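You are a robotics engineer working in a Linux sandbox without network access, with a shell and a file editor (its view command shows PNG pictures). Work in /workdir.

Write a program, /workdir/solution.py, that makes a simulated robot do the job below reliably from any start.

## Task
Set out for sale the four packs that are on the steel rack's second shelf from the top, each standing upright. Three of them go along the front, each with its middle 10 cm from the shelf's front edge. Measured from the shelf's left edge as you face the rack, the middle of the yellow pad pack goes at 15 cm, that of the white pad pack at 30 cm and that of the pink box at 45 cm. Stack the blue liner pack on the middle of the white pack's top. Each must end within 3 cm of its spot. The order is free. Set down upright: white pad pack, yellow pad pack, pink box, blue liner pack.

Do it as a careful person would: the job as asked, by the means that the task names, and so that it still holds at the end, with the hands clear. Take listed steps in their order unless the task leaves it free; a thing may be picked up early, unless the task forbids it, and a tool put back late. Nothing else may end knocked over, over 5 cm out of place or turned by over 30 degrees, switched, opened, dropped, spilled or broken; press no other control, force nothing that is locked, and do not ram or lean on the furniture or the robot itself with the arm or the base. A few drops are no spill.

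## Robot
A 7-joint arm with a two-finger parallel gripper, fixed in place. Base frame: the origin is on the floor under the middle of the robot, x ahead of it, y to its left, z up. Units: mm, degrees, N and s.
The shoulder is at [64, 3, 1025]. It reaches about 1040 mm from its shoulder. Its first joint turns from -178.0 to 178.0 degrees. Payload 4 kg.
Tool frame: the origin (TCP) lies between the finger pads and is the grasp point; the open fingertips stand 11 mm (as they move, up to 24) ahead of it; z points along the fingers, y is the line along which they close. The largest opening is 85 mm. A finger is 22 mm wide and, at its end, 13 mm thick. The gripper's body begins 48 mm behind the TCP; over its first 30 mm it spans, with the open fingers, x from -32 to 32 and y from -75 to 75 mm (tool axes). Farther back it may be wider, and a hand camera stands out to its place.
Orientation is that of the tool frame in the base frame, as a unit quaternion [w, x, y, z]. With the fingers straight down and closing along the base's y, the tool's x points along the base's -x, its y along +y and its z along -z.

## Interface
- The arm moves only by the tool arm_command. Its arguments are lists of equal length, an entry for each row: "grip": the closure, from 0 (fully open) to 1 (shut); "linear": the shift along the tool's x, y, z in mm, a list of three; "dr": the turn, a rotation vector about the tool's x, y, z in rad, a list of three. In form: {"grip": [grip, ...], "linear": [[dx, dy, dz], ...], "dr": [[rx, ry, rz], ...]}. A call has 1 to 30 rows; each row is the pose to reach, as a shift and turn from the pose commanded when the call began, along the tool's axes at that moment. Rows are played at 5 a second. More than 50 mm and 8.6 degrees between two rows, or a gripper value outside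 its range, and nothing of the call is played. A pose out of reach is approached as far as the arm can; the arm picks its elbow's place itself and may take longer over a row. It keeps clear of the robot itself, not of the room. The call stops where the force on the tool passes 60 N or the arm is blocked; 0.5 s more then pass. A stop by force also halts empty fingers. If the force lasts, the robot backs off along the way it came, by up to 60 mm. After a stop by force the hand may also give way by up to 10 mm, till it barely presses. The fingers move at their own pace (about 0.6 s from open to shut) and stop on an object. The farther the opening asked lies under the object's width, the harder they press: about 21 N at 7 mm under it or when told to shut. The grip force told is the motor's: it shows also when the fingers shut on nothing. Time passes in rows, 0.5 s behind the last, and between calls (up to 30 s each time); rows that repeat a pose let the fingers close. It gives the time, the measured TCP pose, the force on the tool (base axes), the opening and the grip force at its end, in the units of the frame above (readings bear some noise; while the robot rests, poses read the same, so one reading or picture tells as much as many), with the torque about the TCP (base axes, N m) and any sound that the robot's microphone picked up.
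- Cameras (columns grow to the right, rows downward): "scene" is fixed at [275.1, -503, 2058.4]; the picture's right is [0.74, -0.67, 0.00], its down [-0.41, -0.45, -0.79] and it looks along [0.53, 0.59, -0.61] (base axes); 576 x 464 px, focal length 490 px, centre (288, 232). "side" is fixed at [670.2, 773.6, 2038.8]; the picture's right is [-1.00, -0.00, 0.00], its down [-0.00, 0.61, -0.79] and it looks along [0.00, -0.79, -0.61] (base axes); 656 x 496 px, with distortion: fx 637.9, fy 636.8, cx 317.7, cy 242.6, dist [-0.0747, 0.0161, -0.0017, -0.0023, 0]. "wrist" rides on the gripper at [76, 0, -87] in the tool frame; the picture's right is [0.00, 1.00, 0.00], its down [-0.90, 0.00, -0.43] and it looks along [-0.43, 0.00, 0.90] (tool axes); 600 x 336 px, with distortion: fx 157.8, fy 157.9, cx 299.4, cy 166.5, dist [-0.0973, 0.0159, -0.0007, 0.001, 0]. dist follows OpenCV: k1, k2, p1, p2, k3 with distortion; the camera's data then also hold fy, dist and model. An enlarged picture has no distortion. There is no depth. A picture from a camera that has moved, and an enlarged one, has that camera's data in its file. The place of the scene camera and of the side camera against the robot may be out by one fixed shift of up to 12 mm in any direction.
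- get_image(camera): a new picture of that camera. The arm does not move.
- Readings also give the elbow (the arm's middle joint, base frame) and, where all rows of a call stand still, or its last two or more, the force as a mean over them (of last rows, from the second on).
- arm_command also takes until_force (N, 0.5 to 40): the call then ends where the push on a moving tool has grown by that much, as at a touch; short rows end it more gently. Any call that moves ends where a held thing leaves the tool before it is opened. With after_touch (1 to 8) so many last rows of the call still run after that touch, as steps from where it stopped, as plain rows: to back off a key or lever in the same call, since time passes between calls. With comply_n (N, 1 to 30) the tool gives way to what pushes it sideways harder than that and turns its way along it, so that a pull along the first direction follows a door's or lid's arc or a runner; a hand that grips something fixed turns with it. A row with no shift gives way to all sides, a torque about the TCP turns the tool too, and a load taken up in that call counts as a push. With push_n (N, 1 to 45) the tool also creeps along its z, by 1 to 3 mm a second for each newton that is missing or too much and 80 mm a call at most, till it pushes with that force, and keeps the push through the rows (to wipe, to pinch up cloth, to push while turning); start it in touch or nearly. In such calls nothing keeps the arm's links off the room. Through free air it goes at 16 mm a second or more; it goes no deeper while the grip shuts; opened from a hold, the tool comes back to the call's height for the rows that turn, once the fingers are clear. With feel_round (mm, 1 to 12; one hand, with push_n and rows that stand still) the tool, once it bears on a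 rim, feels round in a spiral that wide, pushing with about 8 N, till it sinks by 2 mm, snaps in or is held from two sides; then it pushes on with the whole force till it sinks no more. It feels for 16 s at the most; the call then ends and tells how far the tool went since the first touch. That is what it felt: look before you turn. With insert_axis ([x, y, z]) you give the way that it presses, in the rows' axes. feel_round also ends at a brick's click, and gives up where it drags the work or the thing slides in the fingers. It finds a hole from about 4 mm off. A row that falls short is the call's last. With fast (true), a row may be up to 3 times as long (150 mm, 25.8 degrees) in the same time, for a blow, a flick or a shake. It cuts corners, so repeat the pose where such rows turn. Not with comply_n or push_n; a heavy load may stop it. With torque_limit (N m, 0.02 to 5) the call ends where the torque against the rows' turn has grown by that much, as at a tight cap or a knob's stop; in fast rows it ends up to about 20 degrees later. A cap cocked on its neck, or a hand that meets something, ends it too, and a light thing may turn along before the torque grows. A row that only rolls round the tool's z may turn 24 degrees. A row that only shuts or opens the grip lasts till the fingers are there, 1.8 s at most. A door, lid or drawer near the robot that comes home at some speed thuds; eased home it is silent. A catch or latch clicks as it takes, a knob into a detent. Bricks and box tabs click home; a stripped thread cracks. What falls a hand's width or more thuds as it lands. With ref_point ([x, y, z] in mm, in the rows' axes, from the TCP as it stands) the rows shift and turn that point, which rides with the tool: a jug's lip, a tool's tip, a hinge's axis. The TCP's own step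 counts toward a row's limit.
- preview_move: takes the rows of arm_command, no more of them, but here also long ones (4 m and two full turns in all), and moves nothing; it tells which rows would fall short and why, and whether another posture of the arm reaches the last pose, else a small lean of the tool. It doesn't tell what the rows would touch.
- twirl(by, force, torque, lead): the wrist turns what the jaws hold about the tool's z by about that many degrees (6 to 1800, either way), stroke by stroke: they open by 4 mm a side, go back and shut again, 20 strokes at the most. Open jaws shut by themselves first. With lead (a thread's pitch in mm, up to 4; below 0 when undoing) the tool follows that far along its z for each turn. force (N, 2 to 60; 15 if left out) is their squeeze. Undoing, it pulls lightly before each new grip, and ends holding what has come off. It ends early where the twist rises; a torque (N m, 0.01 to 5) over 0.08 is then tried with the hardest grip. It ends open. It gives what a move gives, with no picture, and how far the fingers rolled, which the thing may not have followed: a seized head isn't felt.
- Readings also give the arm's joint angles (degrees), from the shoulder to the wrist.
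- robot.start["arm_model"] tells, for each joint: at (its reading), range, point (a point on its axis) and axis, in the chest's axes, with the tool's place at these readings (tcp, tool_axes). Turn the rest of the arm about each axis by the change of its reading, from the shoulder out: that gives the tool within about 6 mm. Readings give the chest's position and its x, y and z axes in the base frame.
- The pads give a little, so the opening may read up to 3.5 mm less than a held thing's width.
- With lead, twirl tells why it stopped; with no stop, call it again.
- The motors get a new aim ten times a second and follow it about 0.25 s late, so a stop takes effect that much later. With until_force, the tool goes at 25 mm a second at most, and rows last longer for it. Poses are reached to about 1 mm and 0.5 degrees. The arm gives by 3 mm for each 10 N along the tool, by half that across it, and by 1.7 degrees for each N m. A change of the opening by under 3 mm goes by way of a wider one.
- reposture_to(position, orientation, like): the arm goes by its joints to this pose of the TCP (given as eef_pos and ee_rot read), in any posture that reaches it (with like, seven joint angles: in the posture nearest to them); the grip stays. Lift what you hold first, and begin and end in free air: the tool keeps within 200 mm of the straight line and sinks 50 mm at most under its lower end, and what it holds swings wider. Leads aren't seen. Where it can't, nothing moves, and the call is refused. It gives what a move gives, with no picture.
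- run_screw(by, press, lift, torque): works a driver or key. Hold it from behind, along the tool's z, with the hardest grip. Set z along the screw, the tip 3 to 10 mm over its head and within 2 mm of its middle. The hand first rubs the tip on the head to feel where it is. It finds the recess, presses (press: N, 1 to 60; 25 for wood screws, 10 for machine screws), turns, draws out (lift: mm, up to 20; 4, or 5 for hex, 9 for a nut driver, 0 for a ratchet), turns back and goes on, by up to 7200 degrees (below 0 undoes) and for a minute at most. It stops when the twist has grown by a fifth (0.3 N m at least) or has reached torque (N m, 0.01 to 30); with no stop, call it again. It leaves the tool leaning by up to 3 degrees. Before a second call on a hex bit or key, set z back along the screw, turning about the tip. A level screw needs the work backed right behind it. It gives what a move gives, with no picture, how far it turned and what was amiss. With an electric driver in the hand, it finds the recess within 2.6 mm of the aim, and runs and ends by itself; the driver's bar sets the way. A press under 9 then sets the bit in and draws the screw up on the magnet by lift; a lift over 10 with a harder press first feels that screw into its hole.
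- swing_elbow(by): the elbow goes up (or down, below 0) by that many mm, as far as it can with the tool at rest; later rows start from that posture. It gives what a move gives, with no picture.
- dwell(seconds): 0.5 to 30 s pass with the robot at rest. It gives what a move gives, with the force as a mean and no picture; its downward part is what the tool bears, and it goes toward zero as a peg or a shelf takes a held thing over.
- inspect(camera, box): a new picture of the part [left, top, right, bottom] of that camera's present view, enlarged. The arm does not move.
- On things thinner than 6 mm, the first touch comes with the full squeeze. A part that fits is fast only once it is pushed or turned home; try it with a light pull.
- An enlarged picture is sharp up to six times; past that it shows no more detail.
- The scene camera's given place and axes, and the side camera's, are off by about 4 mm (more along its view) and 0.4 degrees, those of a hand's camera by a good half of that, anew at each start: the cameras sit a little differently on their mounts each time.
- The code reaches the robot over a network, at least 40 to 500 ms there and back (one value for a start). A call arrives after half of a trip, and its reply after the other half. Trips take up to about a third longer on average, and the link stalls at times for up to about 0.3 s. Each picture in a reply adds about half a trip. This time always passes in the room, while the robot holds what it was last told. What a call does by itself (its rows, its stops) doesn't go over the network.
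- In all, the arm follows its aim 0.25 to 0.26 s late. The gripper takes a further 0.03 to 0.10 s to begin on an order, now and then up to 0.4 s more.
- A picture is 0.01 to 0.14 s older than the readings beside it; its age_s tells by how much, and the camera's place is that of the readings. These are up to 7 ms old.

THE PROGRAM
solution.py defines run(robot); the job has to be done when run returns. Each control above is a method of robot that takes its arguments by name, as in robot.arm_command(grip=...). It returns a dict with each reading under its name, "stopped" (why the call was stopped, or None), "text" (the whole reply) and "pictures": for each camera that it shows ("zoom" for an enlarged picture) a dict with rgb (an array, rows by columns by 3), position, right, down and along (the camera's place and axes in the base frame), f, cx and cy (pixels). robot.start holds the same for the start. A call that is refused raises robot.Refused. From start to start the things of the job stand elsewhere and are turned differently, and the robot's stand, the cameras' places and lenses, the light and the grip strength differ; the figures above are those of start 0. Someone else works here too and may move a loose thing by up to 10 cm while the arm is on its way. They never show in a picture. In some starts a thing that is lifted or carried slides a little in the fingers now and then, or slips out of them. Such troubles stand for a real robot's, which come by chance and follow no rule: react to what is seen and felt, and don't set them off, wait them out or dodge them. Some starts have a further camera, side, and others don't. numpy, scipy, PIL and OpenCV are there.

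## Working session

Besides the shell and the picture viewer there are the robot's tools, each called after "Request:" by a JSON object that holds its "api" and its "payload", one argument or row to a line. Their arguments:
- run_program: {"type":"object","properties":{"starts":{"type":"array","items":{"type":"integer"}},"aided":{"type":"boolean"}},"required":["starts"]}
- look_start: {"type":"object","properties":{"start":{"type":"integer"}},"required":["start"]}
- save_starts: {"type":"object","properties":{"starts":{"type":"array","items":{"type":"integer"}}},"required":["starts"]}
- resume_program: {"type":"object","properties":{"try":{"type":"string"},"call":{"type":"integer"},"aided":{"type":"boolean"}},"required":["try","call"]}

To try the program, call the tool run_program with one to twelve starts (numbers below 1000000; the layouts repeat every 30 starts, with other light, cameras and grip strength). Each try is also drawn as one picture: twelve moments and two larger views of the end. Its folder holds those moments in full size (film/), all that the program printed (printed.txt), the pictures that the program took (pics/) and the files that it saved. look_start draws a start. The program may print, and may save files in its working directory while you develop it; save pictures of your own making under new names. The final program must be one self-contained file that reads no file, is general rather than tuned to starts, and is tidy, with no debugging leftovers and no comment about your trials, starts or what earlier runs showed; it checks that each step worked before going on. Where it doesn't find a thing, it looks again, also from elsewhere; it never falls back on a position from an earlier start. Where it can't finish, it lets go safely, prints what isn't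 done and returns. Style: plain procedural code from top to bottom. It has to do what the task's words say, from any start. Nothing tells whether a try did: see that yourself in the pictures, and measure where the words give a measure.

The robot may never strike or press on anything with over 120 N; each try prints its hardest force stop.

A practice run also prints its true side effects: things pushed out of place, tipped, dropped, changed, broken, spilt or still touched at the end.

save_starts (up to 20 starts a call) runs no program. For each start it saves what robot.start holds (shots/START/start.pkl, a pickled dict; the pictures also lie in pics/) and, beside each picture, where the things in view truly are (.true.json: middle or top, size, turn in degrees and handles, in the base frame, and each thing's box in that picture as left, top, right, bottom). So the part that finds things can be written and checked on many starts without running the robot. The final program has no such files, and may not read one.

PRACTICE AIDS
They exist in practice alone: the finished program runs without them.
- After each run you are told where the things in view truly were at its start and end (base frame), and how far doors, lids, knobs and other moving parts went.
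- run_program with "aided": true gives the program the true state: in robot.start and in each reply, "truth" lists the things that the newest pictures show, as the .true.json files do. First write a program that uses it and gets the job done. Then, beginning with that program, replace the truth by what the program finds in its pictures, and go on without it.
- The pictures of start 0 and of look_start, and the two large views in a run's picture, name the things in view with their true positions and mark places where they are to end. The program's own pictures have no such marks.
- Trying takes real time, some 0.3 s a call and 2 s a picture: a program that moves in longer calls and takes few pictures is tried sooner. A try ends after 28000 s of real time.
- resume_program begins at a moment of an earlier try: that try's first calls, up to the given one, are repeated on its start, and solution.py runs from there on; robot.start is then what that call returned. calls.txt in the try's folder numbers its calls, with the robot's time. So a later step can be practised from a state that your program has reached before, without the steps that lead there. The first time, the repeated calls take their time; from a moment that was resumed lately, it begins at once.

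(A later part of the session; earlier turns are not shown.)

View /workdir/runs/010_start3/film.png

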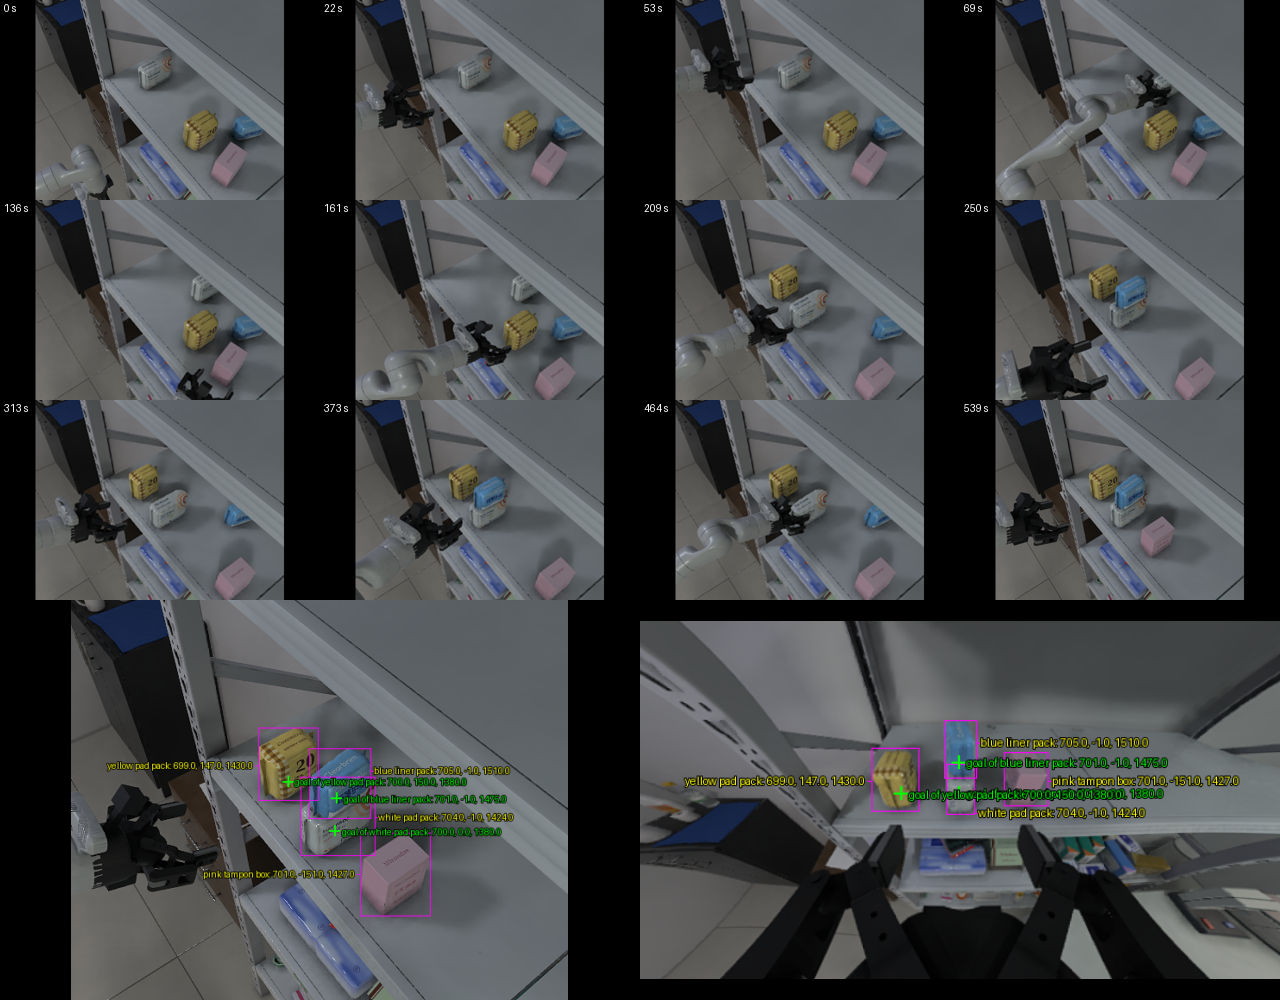

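```bash
cd /workdir; ls -la . dev; wc -l dev/p*.py; cat solution.py; cat dev/p0_head.py dev/p1_geometry.py
```

```text
.:
total 32
drwxr-xr-x  7 agent agent 4096 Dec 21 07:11 .
drwxr-xr-x 22 root  root  4096 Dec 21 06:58 ..
drwxr-xr-x  3 agent agent 4096 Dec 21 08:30 dev
drwxr-xr-x  2 agent agent 4096 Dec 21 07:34 pics
drwxr-xr-x 25 agent agent 4096 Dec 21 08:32 runs
drwxr-xr-x 22 agent agent 4096 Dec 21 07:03 shots
-rw-r--r--  1 agent agent  176 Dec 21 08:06 solution.py
drwxr-xr-x  3 agent agent 4096 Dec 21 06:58 start0

dev:
total 176
drwxr-xr-x 3 agent agent  4096 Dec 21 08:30 .
drwxr-xr-x 7 agent agent  4096 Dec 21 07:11 ..
drwxr-xr-x 2 agent agent  4096 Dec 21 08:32 __pycache__
-rw-r--r-- 1 agent agent  1254 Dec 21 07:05 common.py
-rw-r--r-- 1 agent agent  2496 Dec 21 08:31 devtools.py
-rw-r--r-- 1 agent agent  2112 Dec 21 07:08 kin.py
-rw-r--r-- 1 agent agent   794 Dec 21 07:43 mount.pkl
-rw-r--r-- 1 agent agent  2457 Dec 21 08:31 p0_head.py
-rw-r--r-- 1 agent agent  9268 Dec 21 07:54 p1_geometry.py
-rw-r--r-- 1 agent agent  6176 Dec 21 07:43 p2a_rack.py
-rw-r--r-- 1 agent agent  6376 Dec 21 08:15 p2b_packs.py
-rw-r--r-- 1 agent agent  6468 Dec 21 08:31 p3_motion.py
-rw-r--r-- 1 agent agent 10609 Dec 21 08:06 p4_plan.py
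-rw-r--r-- 1 agent agent  6925 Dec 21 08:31 p5_run.py
-rw-r--r-- 1 agent agent  1147 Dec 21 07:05 rect.py
-rw-r--r-- 1 agent agent  1250 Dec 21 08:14 t_all.py
-rw-r--r-- 1 agent agent   611 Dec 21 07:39 t_cal.py
-rw-r--r-- 1 agent agent  2014 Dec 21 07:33 t_col.py
-rw-r--r-- 1 agent agent   934 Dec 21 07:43 t_cue.py
-rw-r--r-- 1 agent agent   969 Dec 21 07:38 t_f.py
-rw-r--r-- 1 agent agent  1242 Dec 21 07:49 t_lay.py
-rw-r--r-- 1 agent agent   987 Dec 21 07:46 t_loc.py
-rw-r--r-- 1 agent agent   570 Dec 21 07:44 t_maps.py
-rw-r--r-- 1 agent agent   474 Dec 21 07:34 t_mont.py
-rw-r--r-- 1 agent agent  1027 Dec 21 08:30 t_null.py
-rw-r--r-- 1 agent agent  1073 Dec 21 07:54 t_plan.py
-rw-r--r-- 1 agent agent   726 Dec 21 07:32 t_prof.py
-rw-r--r-- 1 agent agent   424 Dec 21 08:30 t_q.py
-rw-r--r-- 1 agent agent   584 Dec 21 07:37 t_rack.py
-rw-r--r-- 1 agent agent   858 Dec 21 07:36 t_rack2.py
-rw-r--r-- 1 agent agent  1057 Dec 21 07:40 t_ref.py
-rw-r--r-- 1 agent agent  1093 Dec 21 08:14 t_see.py
-rw-r--r-- 1 agent agent  1125 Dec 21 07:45 t_shape.py
-rw-r--r-- 1 agent agent   984 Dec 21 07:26 t_unfold.py
-rw-r--r-- 1 agent agent   675 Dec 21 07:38 t_w.py
-rw-r--r-- 1 agent agent  2907 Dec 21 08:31 watch.py
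   49 dev/p0_head.py
  205 dev/p1_geometry.py
  124 dev/p2a_rack.py
  124 dev/p2b_packs.py
  123 dev/p3_motion.py
  199 dev/p4_plan.py
  166 dev/p5_run.py
  990 total
import sys; sys.path.insert(0,'/workdir/dev')
from devtools import source
exec(source(['p0_head','p1_geometry','p2a_rack','p2b_packs','p3_motion','p4_plan','p5_run','watch']))
"""Set out four packs on the steel rack's second shelf from the top.

Places are in the shelf frame: its origin is the shelf's front left corner, x runs into the
rack, y to the left and z up. A pack's pose is x, y, z of its foot and its heading; a tool pose
is x, y, z, heading and downward pitch. Units are mm, degrees and N.
"""
from itertools import permutations, product
from types import SimpleNamespace

import cv2
import numpy as np
from scipy.optimize import least_squares, minimize
from scipy.sparse.csgraph import dijkstra
from scipy.spatial.distance import cdist
from scipy.spatial.transform import Rotation

SPOT = {"yellow": (100, -150), "white": (100, -300), "pink": (100, -450)}

# The packs: length, width and height of the body, its edges' radius and its end fins' length.
SIZE = {"white": (136, 68, 95), "yellow": (103, 75, 108), "pink": (85, 58, 100), "blue": (104, 57, 82)}
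ROUNDING = {"white": 16, "yellow": 18, "pink": 1, "blue": 16}
FIN = {"white": 8, "yellow": 8, "pink": 0, "blue": 7}
# Their hue and its spread in degrees, and the least strength of their colour against the shelf's.
COLOUR = {"yellow": (76, 17, 0.22), "pink": (10, 32, 0.09), "blue": (228, 30, 0.18)}
SPHERE = np.array([np.divide(d, np.linalg.norm(d)) for d in product((-1, 0, 1), repeat=3) if any(d)])

# The rack's build.
WIDTH, DEPTH, LEVEL, STOREY, BEAM, POST = 1400, 520, 1377, 500, 50, 50
BEAM_EDGES = (-BEAM, 0, STOREY - BEAM, STOREY)
RACK_LINES = ([((0, -WIDTH, z), (0, 0, z)) for z in BEAM_EDGES]
              + [((20, -697, z), (500, -697, z)) for z in (0, 0, STOREY)]  # the seam between the panels
              + [((x, y, -300), (x, y, STOREY)) for x, y in ((0, 0), (0, 46), (POST, 0))]
              + [((POST, 0, 0), (500, 0, 0)), ((500, -WIDTH, 0), (500, 0, 0))])

# The mast on the robot's stand and its head: middle and half sizes in the base frame.
MAST = [((-55, 140, 1150), (25, 25, 400)), ((-15, 140, 1565), (60, 60, 65))]

WIDE_VIEW, NEAR_VIEW = [0, 0, 600, 336], [100, 15, 500, 239]  # parts of the hand camera's view
LEVELS = {"white": [0], "yellow": [0], "pink": [0], "blue": [0, SIZE["white"][2]]}
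SQUEEZE = {"white": 24, "yellow": 24, "pink": 8, "blue": 22}  # how far under a pack's width the fingers aim
LIFT = 16  # how high packs are carried
STAND_OFF = 75  # how far back the hand waits before a grasp
BLOCKED = 400  # the cost from which a move counts as blocked


class Trouble(Exception):
    """A step that did not work."""


# ---------------------------------------------------------------- geometry

def turn_z(degrees):
    """Rotation matrices about the vertical."""
    a = np.radians(degrees)
    c, s, o = np.cos(a), np.sin(a), np.zeros_like(a)
    return np.stack([c, -s, o, s, c, o, o, o, o + 1], -1).reshape(np.shape(a) + (3, 3))


def wrap(degrees, period=360):
    return (degrees + period / 2) % period - period / 2


def to_base(s, points):
    return np.asarray(points, float) @ turn_z(s.rack[3]).T + s.rack[:3]


def to_shelf(s, points):
    return (np.asarray(points, float) - s.rack[:3]) @ turn_z(s.rack[3])


def tool_axes(poses):
    """The tool's axes (as columns) for poses x, y, z, heading, pitch; the camera is on top."""
    a, p = np.radians(poses[..., 3]), np.radians(poses[..., 4])
    z = np.stack([np.cos(a) * np.cos(p), np.sin(a) * np.cos(p), -np.sin(p)], -1)
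    y = np.stack([np.sin(a), -np.cos(a), 0 * a], -1)
    return np.stack([np.cross(y, z), y, z], -1)


def measured_axes(reading):
    return Rotation.from_quat(np.roll(reading["ee_rot"], -1)).as_matrix()


def tool_pose(s):
    z = turn_z(s.rack[3]).T @ measured_axes(s.reading)[:, 2]
    angles = np.degrees([np.arctan2(z[1], z[0]), np.arcsin(-z[2])])
    return np.r_[to_shelf(s, s.reading["eef_pos"]), angles]


def backed(poses, distance):
    """The poses drawn back along the fingers."""
    out = np.array(poses, float)
    out[..., :3] -= distance * tool_axes(out)[..., 2]
    return out


def hand_balls(opening):
    """The hand and wrist as balls x, y, z, radius in the tool frame."""
    dy = (85 - opening) / 2
    dz = np.sqrt(57.1 ** 2 - (37.6 - dy) ** 2) - 43
    knuckle = np.array([68 - dy, dz - 40])
    crank = np.array([62 - 7 * (dy / 42) ** 2, 0.57 * dy - 87])
    side = [(5, 49 - dy, dz + z, 7) for z in (4, -8, -20)] + [(7, 58 - dy, dz - 33, 8)]
    side += [(7, *(knuckle + k * (crank - knuckle)), 9) for k in (0, 0.33, 0.67, 1)]
    side += [(12, 32 - dy / 2, dz / 2 - 57, 9), (20, 20, -62, 14), (8, 45, -88, 12)]
    balls = [(i * x, j * y, z, r) for x, y, z, r in side for i in (-1, 1) for j in (-1, 1)]
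    balls += [(0, 0, z, 42) for z in range(-92, -270, -29)] + [(0, 0, -305, 58)]
    balls += [(-45, y, z, 15) for y in (-8, 8) for z in (-85, -110)]
    balls += [(83, 0, -97, 21)] + [(55, y, -148, 27) for y in (-24, 0, 24)]
    return np.array(balls, float)


def block(low, high):
    low, high = np.array(low, float), np.array(high, float)
    return (low + high) / 2, np.eye(3), (high - low) / 2, 0


def pack_block(name, pose):
    """A pack with its fins, as middle, axes, half sizes and rounding."""
    half = np.array(SIZE[name]) / 2 + [FIN[name], 0, 0]
    return pose[:3] + [0, 0, half[2]], turn_z(pose[3]), half, ROUNDING[name]


def mast_blocks(s):
    return [(to_shelf(s, c), turn_z(-s.rack[3]), np.array(h), 20) for c, h in MAST]


def fixed_blocks(s):
    """The shelf, the one above, the left post, its brace, the back wall and the robot's mast."""
    slope = Rotation.from_euler("y", 33, degrees=True).as_matrix()
    brace = np.array([200.0, 22, 98]), slope, np.array([200.0, 18, 18]), 0
    return [block((0, -WIDTH, -1400), (DEPTH, 0, 0)),
            block((0, -WIDTH, STOREY - BEAM), (DEPTH, 0, 1000)),
            block((-3, 0, -1400), (POST, POST, 1000)), brace,
            block((DEPTH, -WIDTH, -1400), (DEPTH + 300, 600, 1000))] + mast_blocks(s)


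def gaps(balls, blocks):
    """For sets of balls (sets by balls by 4), each set's least distance to each block."""
    centres, radii = balls[..., :3].astype(np.float32), balls[..., 3].astype(np.float32)
    out = np.empty((len(balls), len(blocks)))
    for k, (middle, axes, half, rounding) in enumerate(blocks):
        d = np.abs((centres - np.float32(middle)) @ np.float32(axes)) - np.float32(half - rounding)
        inside = np.minimum(np.maximum(np.maximum(d[..., 0], d[..., 1]), d[..., 2]), 0)
        d = np.maximum(d, 0)
        out[:, k] = (np.sqrt(np.einsum("...i,...i", d, d)) + inside - radii).min(-1) - rounding
    return out


def carried(balls, origins, axes):
    """Balls given in a moving frame, at each of its poses."""
    centres = balls[:, :3] @ axes.swapaxes(-1, -2) + origins[:, None]
    return np.concatenate([centres, np.broadcast_to(balls[:, 3:], centres.shape[:2] + (1,))], -1)


def link_balls(start, end, radius):
    centres = start[..., None, :] + np.linspace(0, 1, 7)[:, None] * (end - start)[..., None, :]
    return np.concatenate([centres, np.full(centres.shape[:-1] + (1,), radius)], -1)


# ---------------------------------------------------------------- the arm

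def read_arm(start):
    """The arm's model in the base frame, with the lengths of its three long links."""
    model, chest = start["arm_model"], np.array(start["chest position"])
    axes = np.array(start["chest axes"], float)
    points, tcp = np.array(model["point"]) @ axes + chest, np.array(model["tcp"]) @ axes + chest
    lengths = np.linalg.norm(np.diff([points[1], points[3], points[5], tcp], axis=0), axis=1)
    shoulder = np.r_[points[0, :2], points[1, 2]]
    return SimpleNamespace(at=np.array(model["at"]), limits=np.array(model["range"]) + [4, -4],
                           points=points, axes=np.array(model["axis"]) @ axes, tcp=tcp,
                           tool=(np.array(model["tool_axes"]) @ axes).T,
                           lengths=lengths, shoulder=shoulder)


def forward(arm, joints):
    """For postures: the tool's places and axes, and each joint's point and axis."""
    joints = np.atleast_2d(joints)
    turn, shift = np.tile(np.eye(3), (len(joints), 1, 1)), np.zeros((len(joints), 3))
    points, axes = [], []
    for i in range(7):
        points.append(turn @ arm.points[i] + shift)
        axes.append(turn @ arm.axes[i])
        step = np.radians(joints[:, i] - arm.at[i])[:, None] * arm.axes[i]
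        turn = turn @ Rotation.from_rotvec(step).as_matrix()
        shift = points[-1] - turn @ arm.points[i]
    return turn @ arm.tcp + shift, turn @ arm.tool, np.stack(points, 1), np.stack(axes, 1)


def elbows(s, poses):
    """Elbow and wrist for tool poses with the elbow up and back, and the reach left in mm."""
    upper, fore, hand = s.arm.lengths
    shoulder, fingers = to_shelf(s, s.arm.shoulder), tool_axes(poses)[..., 2]
    wrist = poses[:, :3] - hand * fingers
    span = np.linalg.norm(wrist - shoulder, axis=1)
    line = (wrist - shoulder) / span[:, None]
    out = np.array([-0.6, -0.15, 1]) @ turn_z(s.rack[3])
    out = out - line * (line @ out)[:, None]
    out /= np.linalg.norm(out, axis=1)[:, None]
    along = np.minimum((upper ** 2 - fore ** 2 + span ** 2) / (2 * span), upper)
    elbow = shoulder + line * along[:, None] + out * np.sqrt(upper ** 2 - along ** 2)[:, None]
    forearm = (wrist - elbow) / np.linalg.norm(wrist - elbow, axis=1)[:, None]
    bend = np.degrees(np.arccos(np.clip(np.sum(forearm * fingers, 1), -1, 1)))
    return elbow, wrist, np.minimum(upper + fore - 6 - span, 2 * (110 - bend))


def posture_for(s, pose):
    """Joint angles near the middle of their ranges that give the pose, with the elbow up."""
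    place, axes = to_base(s, pose[:3]), turn_z(s.rack[3]) @ tool_axes(pose)
    elbow = to_base(s, elbows(s, pose[None])[0][0])

    def misfit(joints):
        tcp, tool, points, _ = forward(s.arm, joints)
        return np.r_[tcp[0] - place, 200 * (tool[0] - axes).ravel(), 0.01 * (points[0, 3] - elbow),
                     0.02 * joints[[0, 2]]]

    seed = np.array([s.rack[3] / 2, -10, 0, 55, 0, 65, 0])
    return least_squares(misfit, seed, bounds=s.arm.limits.T, x_scale=10).x


def room(s, poses, balls, blocks):
    """For tool poses: the reach left, then the distance of hand and forearm to each block."""
    elbow, wrist, reach = elbows(s, poses)
    hand = carried(balls, poses[:, :3], tool_axes(poses))
    return np.c_[reach, gaps(np.concatenate([hand, link_balls(elbow, wrist, 45)], 1), blocks)]


def find_way(start, goal, samples, scale, gap_of, margin, toll=None):
    """The shortest chain of straight moves through the samples that keeps the margin, or None.

    Near an end that has less than the margin, the way has to gain room steadily."""
    ends = gap_of(np.array([start, goal]))
    nodes = np.vstack([start, goal, samples[gap_of(samples) > min(margin, ends.min() + 3)]])
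    lengths = cdist(nodes * scale, nodes * scale)
    for gain in (0.4, 0.15, 0.03):
        costs, checked = (lengths if toll is None else lengths * toll(nodes)) + 25, set()
        for _ in range(500):
            before = dijkstra(costs, indices=0, return_predecessors=True)[1]
            if before[1] < 0:
                break
            chain = [1]
            while chain[0]:
                chain.insert(0, before[chain[0]])
            for a, b in zip(chain, chain[1:]):
                if (a, b) in checked:
                    continue
                line = np.linspace(nodes[a], nodes[b], int(lengths[a, b] / 10) + 3)
                need = (ends - 1.5 + gain * cdist(line * scale, nodes[:2] * scale)).min(1)
                if np.any(gap_of(line) < np.minimum(need, margin)):
                    costs[a, b] = costs[b, a] = 0
                    break
                checked.add((a, b))
            else:
                return nodes[chain]
    return None
```

```bash
cd /workdir; cat dev/p2a_rack.py dev/p2b_packs.py
```

```text
# ---------------------------------------------------------------- seeing the rack

def camera_axes(picture):
    return np.array([picture["right"], picture["down"], picture["along"]])


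def project(picture, points):
    """Pixels of base-frame points in an undistorted picture; far outside for points behind it."""
    local = (points - np.array(picture["position"])) @ camera_axes(picture).T
    pixels = local[..., :2] / np.maximum(local[..., 2:], 1e-3) * picture["f"]
    return np.where(local[..., 2:] > 20, pixels + [picture["cx"], picture["cy"]], -1e4)


def sample(image, pixels):
    """The image's values at the pixels, and zero outside it."""
    flat = np.clip(pixels, -1e4, 1e4).astype(np.float32).reshape(-1, pixels.shape[-2], 2)
    values = cv2.remap(image, flat, None, cv2.INTER_LINEAR, borderValue=0)
    return values.reshape(pixels.shape[:-1] + image.shape[2:])


def log_colour(picture):
    return np.log(picture["rgb"].astype(np.float32) + 12)


def edge_field(picture, blur):
    """How strongly and which way edges run at each pixel, as a vector of twice their angle."""
    grey = cv2.GaussianBlur(log_colour(picture).mean(2), (0, 0), 0.8)
    gx, gy = (cv2.Sobel(grey, cv2.CV_32F, dx, 1 - dx, scale=1 / 8) for dx in (1, 0))
    field = np.dstack([gy * gy - gx * gx, -2 * gx * gy]) / (gx * gx + gy * gy + 1e-4)[..., None]
    return cv2.GaussianBlur(field, (0, 0), blur)


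def line_points(lines, step):
    """Points along lines, each with a second one a little farther along."""
    ends = [np.linspace(a, b, int(np.linalg.norm(np.subtract(b, a)) / step) + 2) for a, b in lines]
    return np.concatenate([[e[:-1], e[:-1] + 0.1 * (e[1:] - e[:-1])] for e in ends], 1)


def edge_score(views, points, racks):
    """For poses of the rack, how well its lines fall on edges in the views."""
    racks = np.atleast_2d(racks)
    placed = points[:, None] @ turn_z(racks[:, 3]).swapaxes(1, 2) + racks[:, None, :3]
    total = 0
    for picture, field in views:
        here, onward = project(picture, placed)
        du, dv = np.moveaxis(onward - here, -1, 0)
        along, across = np.moveaxis(sample(field, here), -1, 0)
        length = np.hypot(du, dv) + 1e-6
        fit = (along * (du * du - dv * dv) + across * 2 * du * dv) / length ** 2
        depth = np.sum((racks[:, :3] - picture["position"]) * turn_z(racks[:, 3])[:, :, 0], 1)
        total = total + (fit * np.sqrt(np.minimum(length, 2))).sum(1) * np.clip(depth / 70, 0, 1)
    return total


def racks_at(yaw, ahead, left):
    """Rack poses whose front left corner lies ahead and to the left along the rack's own axes."""
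    yaw, ahead, left = (v.ravel() for v in np.meshgrid(yaw, ahead, left, indexing="ij"))
    corner = (turn_z(yaw) @ np.c_[ahead, left, LEVEL + 0 * yaw][..., None])[..., 0]
    return np.c_[corner, yaw]


def find_rack(picture):
    """The rack's pose from a fixed camera: first its beams, then its post and the shelf's seam."""
    views = [(picture, edge_field(picture, 1.5))]
    yaws, aheads = np.arange(-75, 75.1, 1), np.arange(200, 850, 5)
    beams = line_points([((0, -1000, z), (0, 800, z)) for z in BEAM_EDGES], 30)
    scores = np.array([edge_score(views, beams, racks_at(yaw, aheads, 0)) for yaw in yaws])
    peaks = np.argwhere(scores == cv2.dilate(scores, np.ones((5, 5))))
    peaks = peaks[np.argsort(-scores[tuple(peaks.T)])[:12]]
    lines, best = line_points(RACK_LINES, 15), []
    for i, j in peaks:
        racks = racks_at(yaws[i], aheads[j], np.arange(-400, 1000, 4))
        rack = racks[np.argmax(edge_score(views, lines, racks))]
        best.append(climb(lambda racks: edge_score(views, lines, racks), rack, [4, 4, 0, 0.4]))
    return max(best, key=lambda found: found[1])


def climb(score, start, steps, rounds=5):
    """The nearest peak of a score that takes many candidates at once, and its height."""
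    moves = np.unique(np.array(list(product((-1, 0, 1), repeat=len(start)))) * steps, axis=0)
    here, height = np.array(start, float), score(np.array([start], float))[0]
    for _ in range(rounds):
        for _ in range(12):
            scores = score(here + moves)
            if scores.max() <= height + 1e-9:
                break
            here, height = here + moves[np.argmax(scores)], scores.max()
        moves = moves / 2
    return here, height


def mount_error(start, pictures):
    """How far the hand's camera sits from its given place, in its own axes, from the open pads."""
    wrist = start["pictures"]["wrist"]
    outline = np.array([(-12, 42.6, -17), (-12, 42.6, 5), (-8, 42.6, 9), (10, 42.6, 9), (10, 50, 9), (10, 50, 1)])
    right = line_points(zip(outline, outline[1:]), 1)
    points = np.concatenate([right, right[::-1] * [1, -1, 1]], 1) @ measured_axes(start).T + start["eef_pos"]
    points = (points - wrist["position"]) @ camera_axes(wrist).T
    greys = [cv2.GaussianBlur(log_colour(picture).mean(2), (0, 0), 0.7) for picture in pictures]

    def contrast(shifts):
        total = 0
        for picture, grey in zip(pictures, greys):
            seen = (points[:, None] - shifts[:, None]) @ camera_axes(picture) + picture["position"]
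            here, onward = project(picture, seen)
            out = (onward - here)[..., ::-1] * [1, -1]
            out /= np.linalg.norm(out, axis=-1, keepdims=True)
            total = total + np.tanh(3 * (sample(grey, here + out) - sample(grey, here - out))).sum(1)
        return total

    shifts = np.array(list(product(np.arange(-9, 9.1, 1), np.arange(-9, 9.1, 1), range(-12, 13, 2))))
    return climb(contrast, shifts[np.argmax(contrast(shifts))], [0.5, 0.5, 1], 3)[0]


def refine_rack(rack, pictures):
    """The rack's pose made exact from the hand camera's pictures."""
    lines = line_points(RACK_LINES + [((20, -WIDTH, 0), (20, 0, 0))], 10)
    views = [(picture, edge_field(picture, 1.5)) for picture in pictures]
    for shifts, direction in ((np.arange(-45, 46, 2), 0), (np.arange(-45, 46, 2), 1)) * 2:
        racks = rack + shifts[:, None] * np.r_[turn_z(rack[3])[:, direction], 0]
        rack = racks[np.argmax(edge_score(views, lines, racks))]
    return climb(lambda racks: edge_score(views, lines, racks), rack, [2, 2, 0, 0.25])


# ---------------------------------------------------------------- seeing the packs

def ramp(values, low, high):
    return np.clip((values - low) / (high - low), 0, 1)


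def disc(radius):
    return cv2.getStructuringElement(cv2.MORPH_ELLIPSE, (2 * radius + 1, 2 * radius + 1))


def paint(mask, pixels):
    """Fill the convex hull of the pixels."""
    if np.abs(pixels).max() < 5000:
        cv2.fillConvexPoly(mask, cv2.convexHull(np.int32(16 * pixels)), 1, shift=4)


def hulls(image, least):
    """The convex hulls of an image's bright patches that have at least a given area."""
    mask = np.zeros(image.shape, np.float32)
    for outline in cv2.findContours(np.uint8(image > 0.5), cv2.RETR_EXTERNAL, cv2.CHAIN_APPROX_SIMPLE)[0]:
        if cv2.contourArea(outline) > least:
            paint(mask, outline)
    return mask


def hand_mask(s, picture):
    """The pixels that the open hand covers in a picture of its own camera."""
    mask, balls = np.zeros(picture["rgb"].shape[:2], np.uint8), hand_balls(85)
    place, axes = s.camera
    for ball in balls[balls[:, 2] > -100]:
        local = (ball[:3] + 1.1 * ball[3] * SPHERE - place) @ axes.T
        paint(mask, project(picture, local @ camera_axes(picture) + picture["position"]))
    return mask > 0


def read_view(s, picture):
    """The camera in the shelf frame, with a map for each pack: 1 where it shows, -1 for bare ground."""
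    view = {key: picture[key] for key in ("f", "cx", "cy")}
    view.update(zip(("right", "down", "along"), camera_axes(picture) @ turn_z(s.rack[3])))
    view["position"] = eye = to_shelf(s, picture["position"])
    v, u = np.indices(picture["rgb"].shape[:2])
    rays = np.dstack([u - view["cx"], v - view["cy"], view["f"] + 0 * u]) @ camera_axes(view)
    x, y = np.moveaxis(eye[:2] + rays[..., :2] * eye[2] / np.maximum(-rays[..., 2:], 1e-3), -1, 0)
    free = ~hand_mask(s, picture)
    shelf = free & (x > 0) & (x < 490) & (y < 0) & (y > -WIDTH)

    colour = cv2.GaussianBlur(log_colour(picture), (0, 0), 0.8)
    red, green, blue = np.moveaxis(colour, -1, 0)
    chroma = red - green + 1j * ((red + green) / 2 - blue)
    chroma -= np.median(chroma.real[shelf]) + 1j * np.median(chroma.imag[shelf])
    shows = {}
    for name, (hue, spread, strength) in COLOUR.items():
        off = np.abs(wrap(np.angle(chroma, deg=True) - hue))
        shows[name] = ramp(np.abs(chroma), 0.6 * strength, 1.4 * strength) * ramp(off, spread + 8, spread - 8)
    above, least = np.float32(free & (x > 0)), (view["f"] / 12) ** 2
    bodies = [hulls(cv2.morphologyEx(np.float32(shown) * above, cv2.MORPH_OPEN, disc(2)), least) for shown in shows.values()]
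    coloured = np.max(bodies, 0)

    # The white pack has the shelf's colour, but the shelf has no fine detail.
    grey = colour.mean(2)
    detail = cv2.GaussianBlur(np.abs(grey - cv2.GaussianBlur(grey, (0, 0), 1.4)), (0, 0), 1.2)
    plain = cv2.erode(np.float32(shelf & (x > 24) & (x < 470) & (np.abs(y + 697) > 8)) * (1 - coloured), disc(4))
    rough = np.float32(ramp(detail - np.median(detail[shelf]), 0.005, 0.013)) * plain
    rough = cv2.morphologyEx(rough, cv2.MORPH_CLOSE, disc(5))
    inside = hulls(cv2.morphologyEx(rough, cv2.MORPH_OPEN, disc(1)), least)
    rough = cv2.erode(np.maximum.reduce([rough, 0.75 * inside, 1 - plain]), disc(2)) * plain

    bare = above * (1 - coloured) * (1 - cv2.dilate(rough, disc(3)))
    view["maps"] = {name: np.float32(above * shown - bare * (1 - shown)) for name, shown in shows.items()}
    view["maps"]["white"] = 2 * rough - plain
    return view


def pack_shape(name):
    """Points on the convex parts of a pack, its body and its fins, from its foot."""
    length, width, height = SIZE[name]
    corners = np.array(list(product((-1, 1), repeat=3)))
    half, rounding = np.array([length, width, height]) / 2, np.array(ROUNDING[name])
    octant = SPHERE[SPHERE.min(1) >= 0] * rounding + half - rounding
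    fins = corners * [length / 2 + FIN[name], 1, 0.45 * height]
    return [part + [0, 0, height / 2] for part in ((corners[:, None] * octant).reshape(-1, 3), fins)]


def overlap(view, name, parts, pose):
    """The pack's map within its outline at a pose, and the whole outline's area."""
    pixels = [project(view, part @ turn_z(pose[3]).T + pose[:3]) for part in parts]
    low, high = np.int32(np.vstack(pixels).min(0)).clip(0), (np.int32(np.vstack(pixels).max(0)) + 2).clip(0)
    window = view["maps"][name][low[1]:high[1], low[0]:high[0]]
    mask = np.zeros(window.shape, np.float32)
    for part in pixels if window.size else []:
        paint(mask, part - low)
    return mask * window, cv2.contourArea(cv2.convexHull(np.float32(pixels[0])))


def agreement(view, name, pose):
    """How well the seen part of a pack's outline matches (-1 to 1), and which share of it is seen."""
    values, area = overlap(view, name, pack_shape(name), pose)
    return values.sum() / (np.abs(values).sum() + 1), np.count_nonzero(np.abs(values) > 0.2) / (area + 1)


def fit_pack(view, name, guess):
    """The pose near a guess at which the pack's outline fits the view best, and its score."""
    parts, best = pack_shape(name), guess[[0, 1, 3]]
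    for size in (10, 4):
        found = minimize(lambda p: -overlap(view, name, parts, np.insert(p, 2, guess[2]))[0].sum(), best,
                         method="Nelder-Mead", options=dict(
                             initial_simplex=best + size * np.vstack([np.eye(3), -np.ones(3) / 2]), xatol=0.3, fatol=5))
        best = found.x
    return np.array([best[0], best[1], guess[2], wrap(best[2], 180)]), -found.fun


def locate(view, name, level):
    """Search the whole shelf for a pack that stands at a level; its pose and its score."""
    x, y = (v.ravel() for v in np.meshgrid(np.arange(20, 480, 10), np.arange(-1000, 0, 10)))
    cloud = np.array(list(product((-28, -14, 0, 14, 28), (-24, 0, 24), (0.1, 0.37, 0.63, 0.9)))) * [1, 1, SIZE[name][2]]
    points = np.c_[x, y, level + 0 * x][:, None] + cloud
    votes = sample(cv2.blur(view["maps"][name], (5, 5)), project(view, points)).sum(1)
    near = votes >= votes.max() - 0.1 * abs(votes.max())
    near &= np.hypot(x - x[votes.argmax()], y - y[votes.argmax()]) < 60
    fits = [fit_pack(view, name, np.array([x[near].mean(), y[near].mean(), level, heading]))
            for heading in (-60, -15, 30, 75)]
    return max(fits, key=lambda fit: fit[1])
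```

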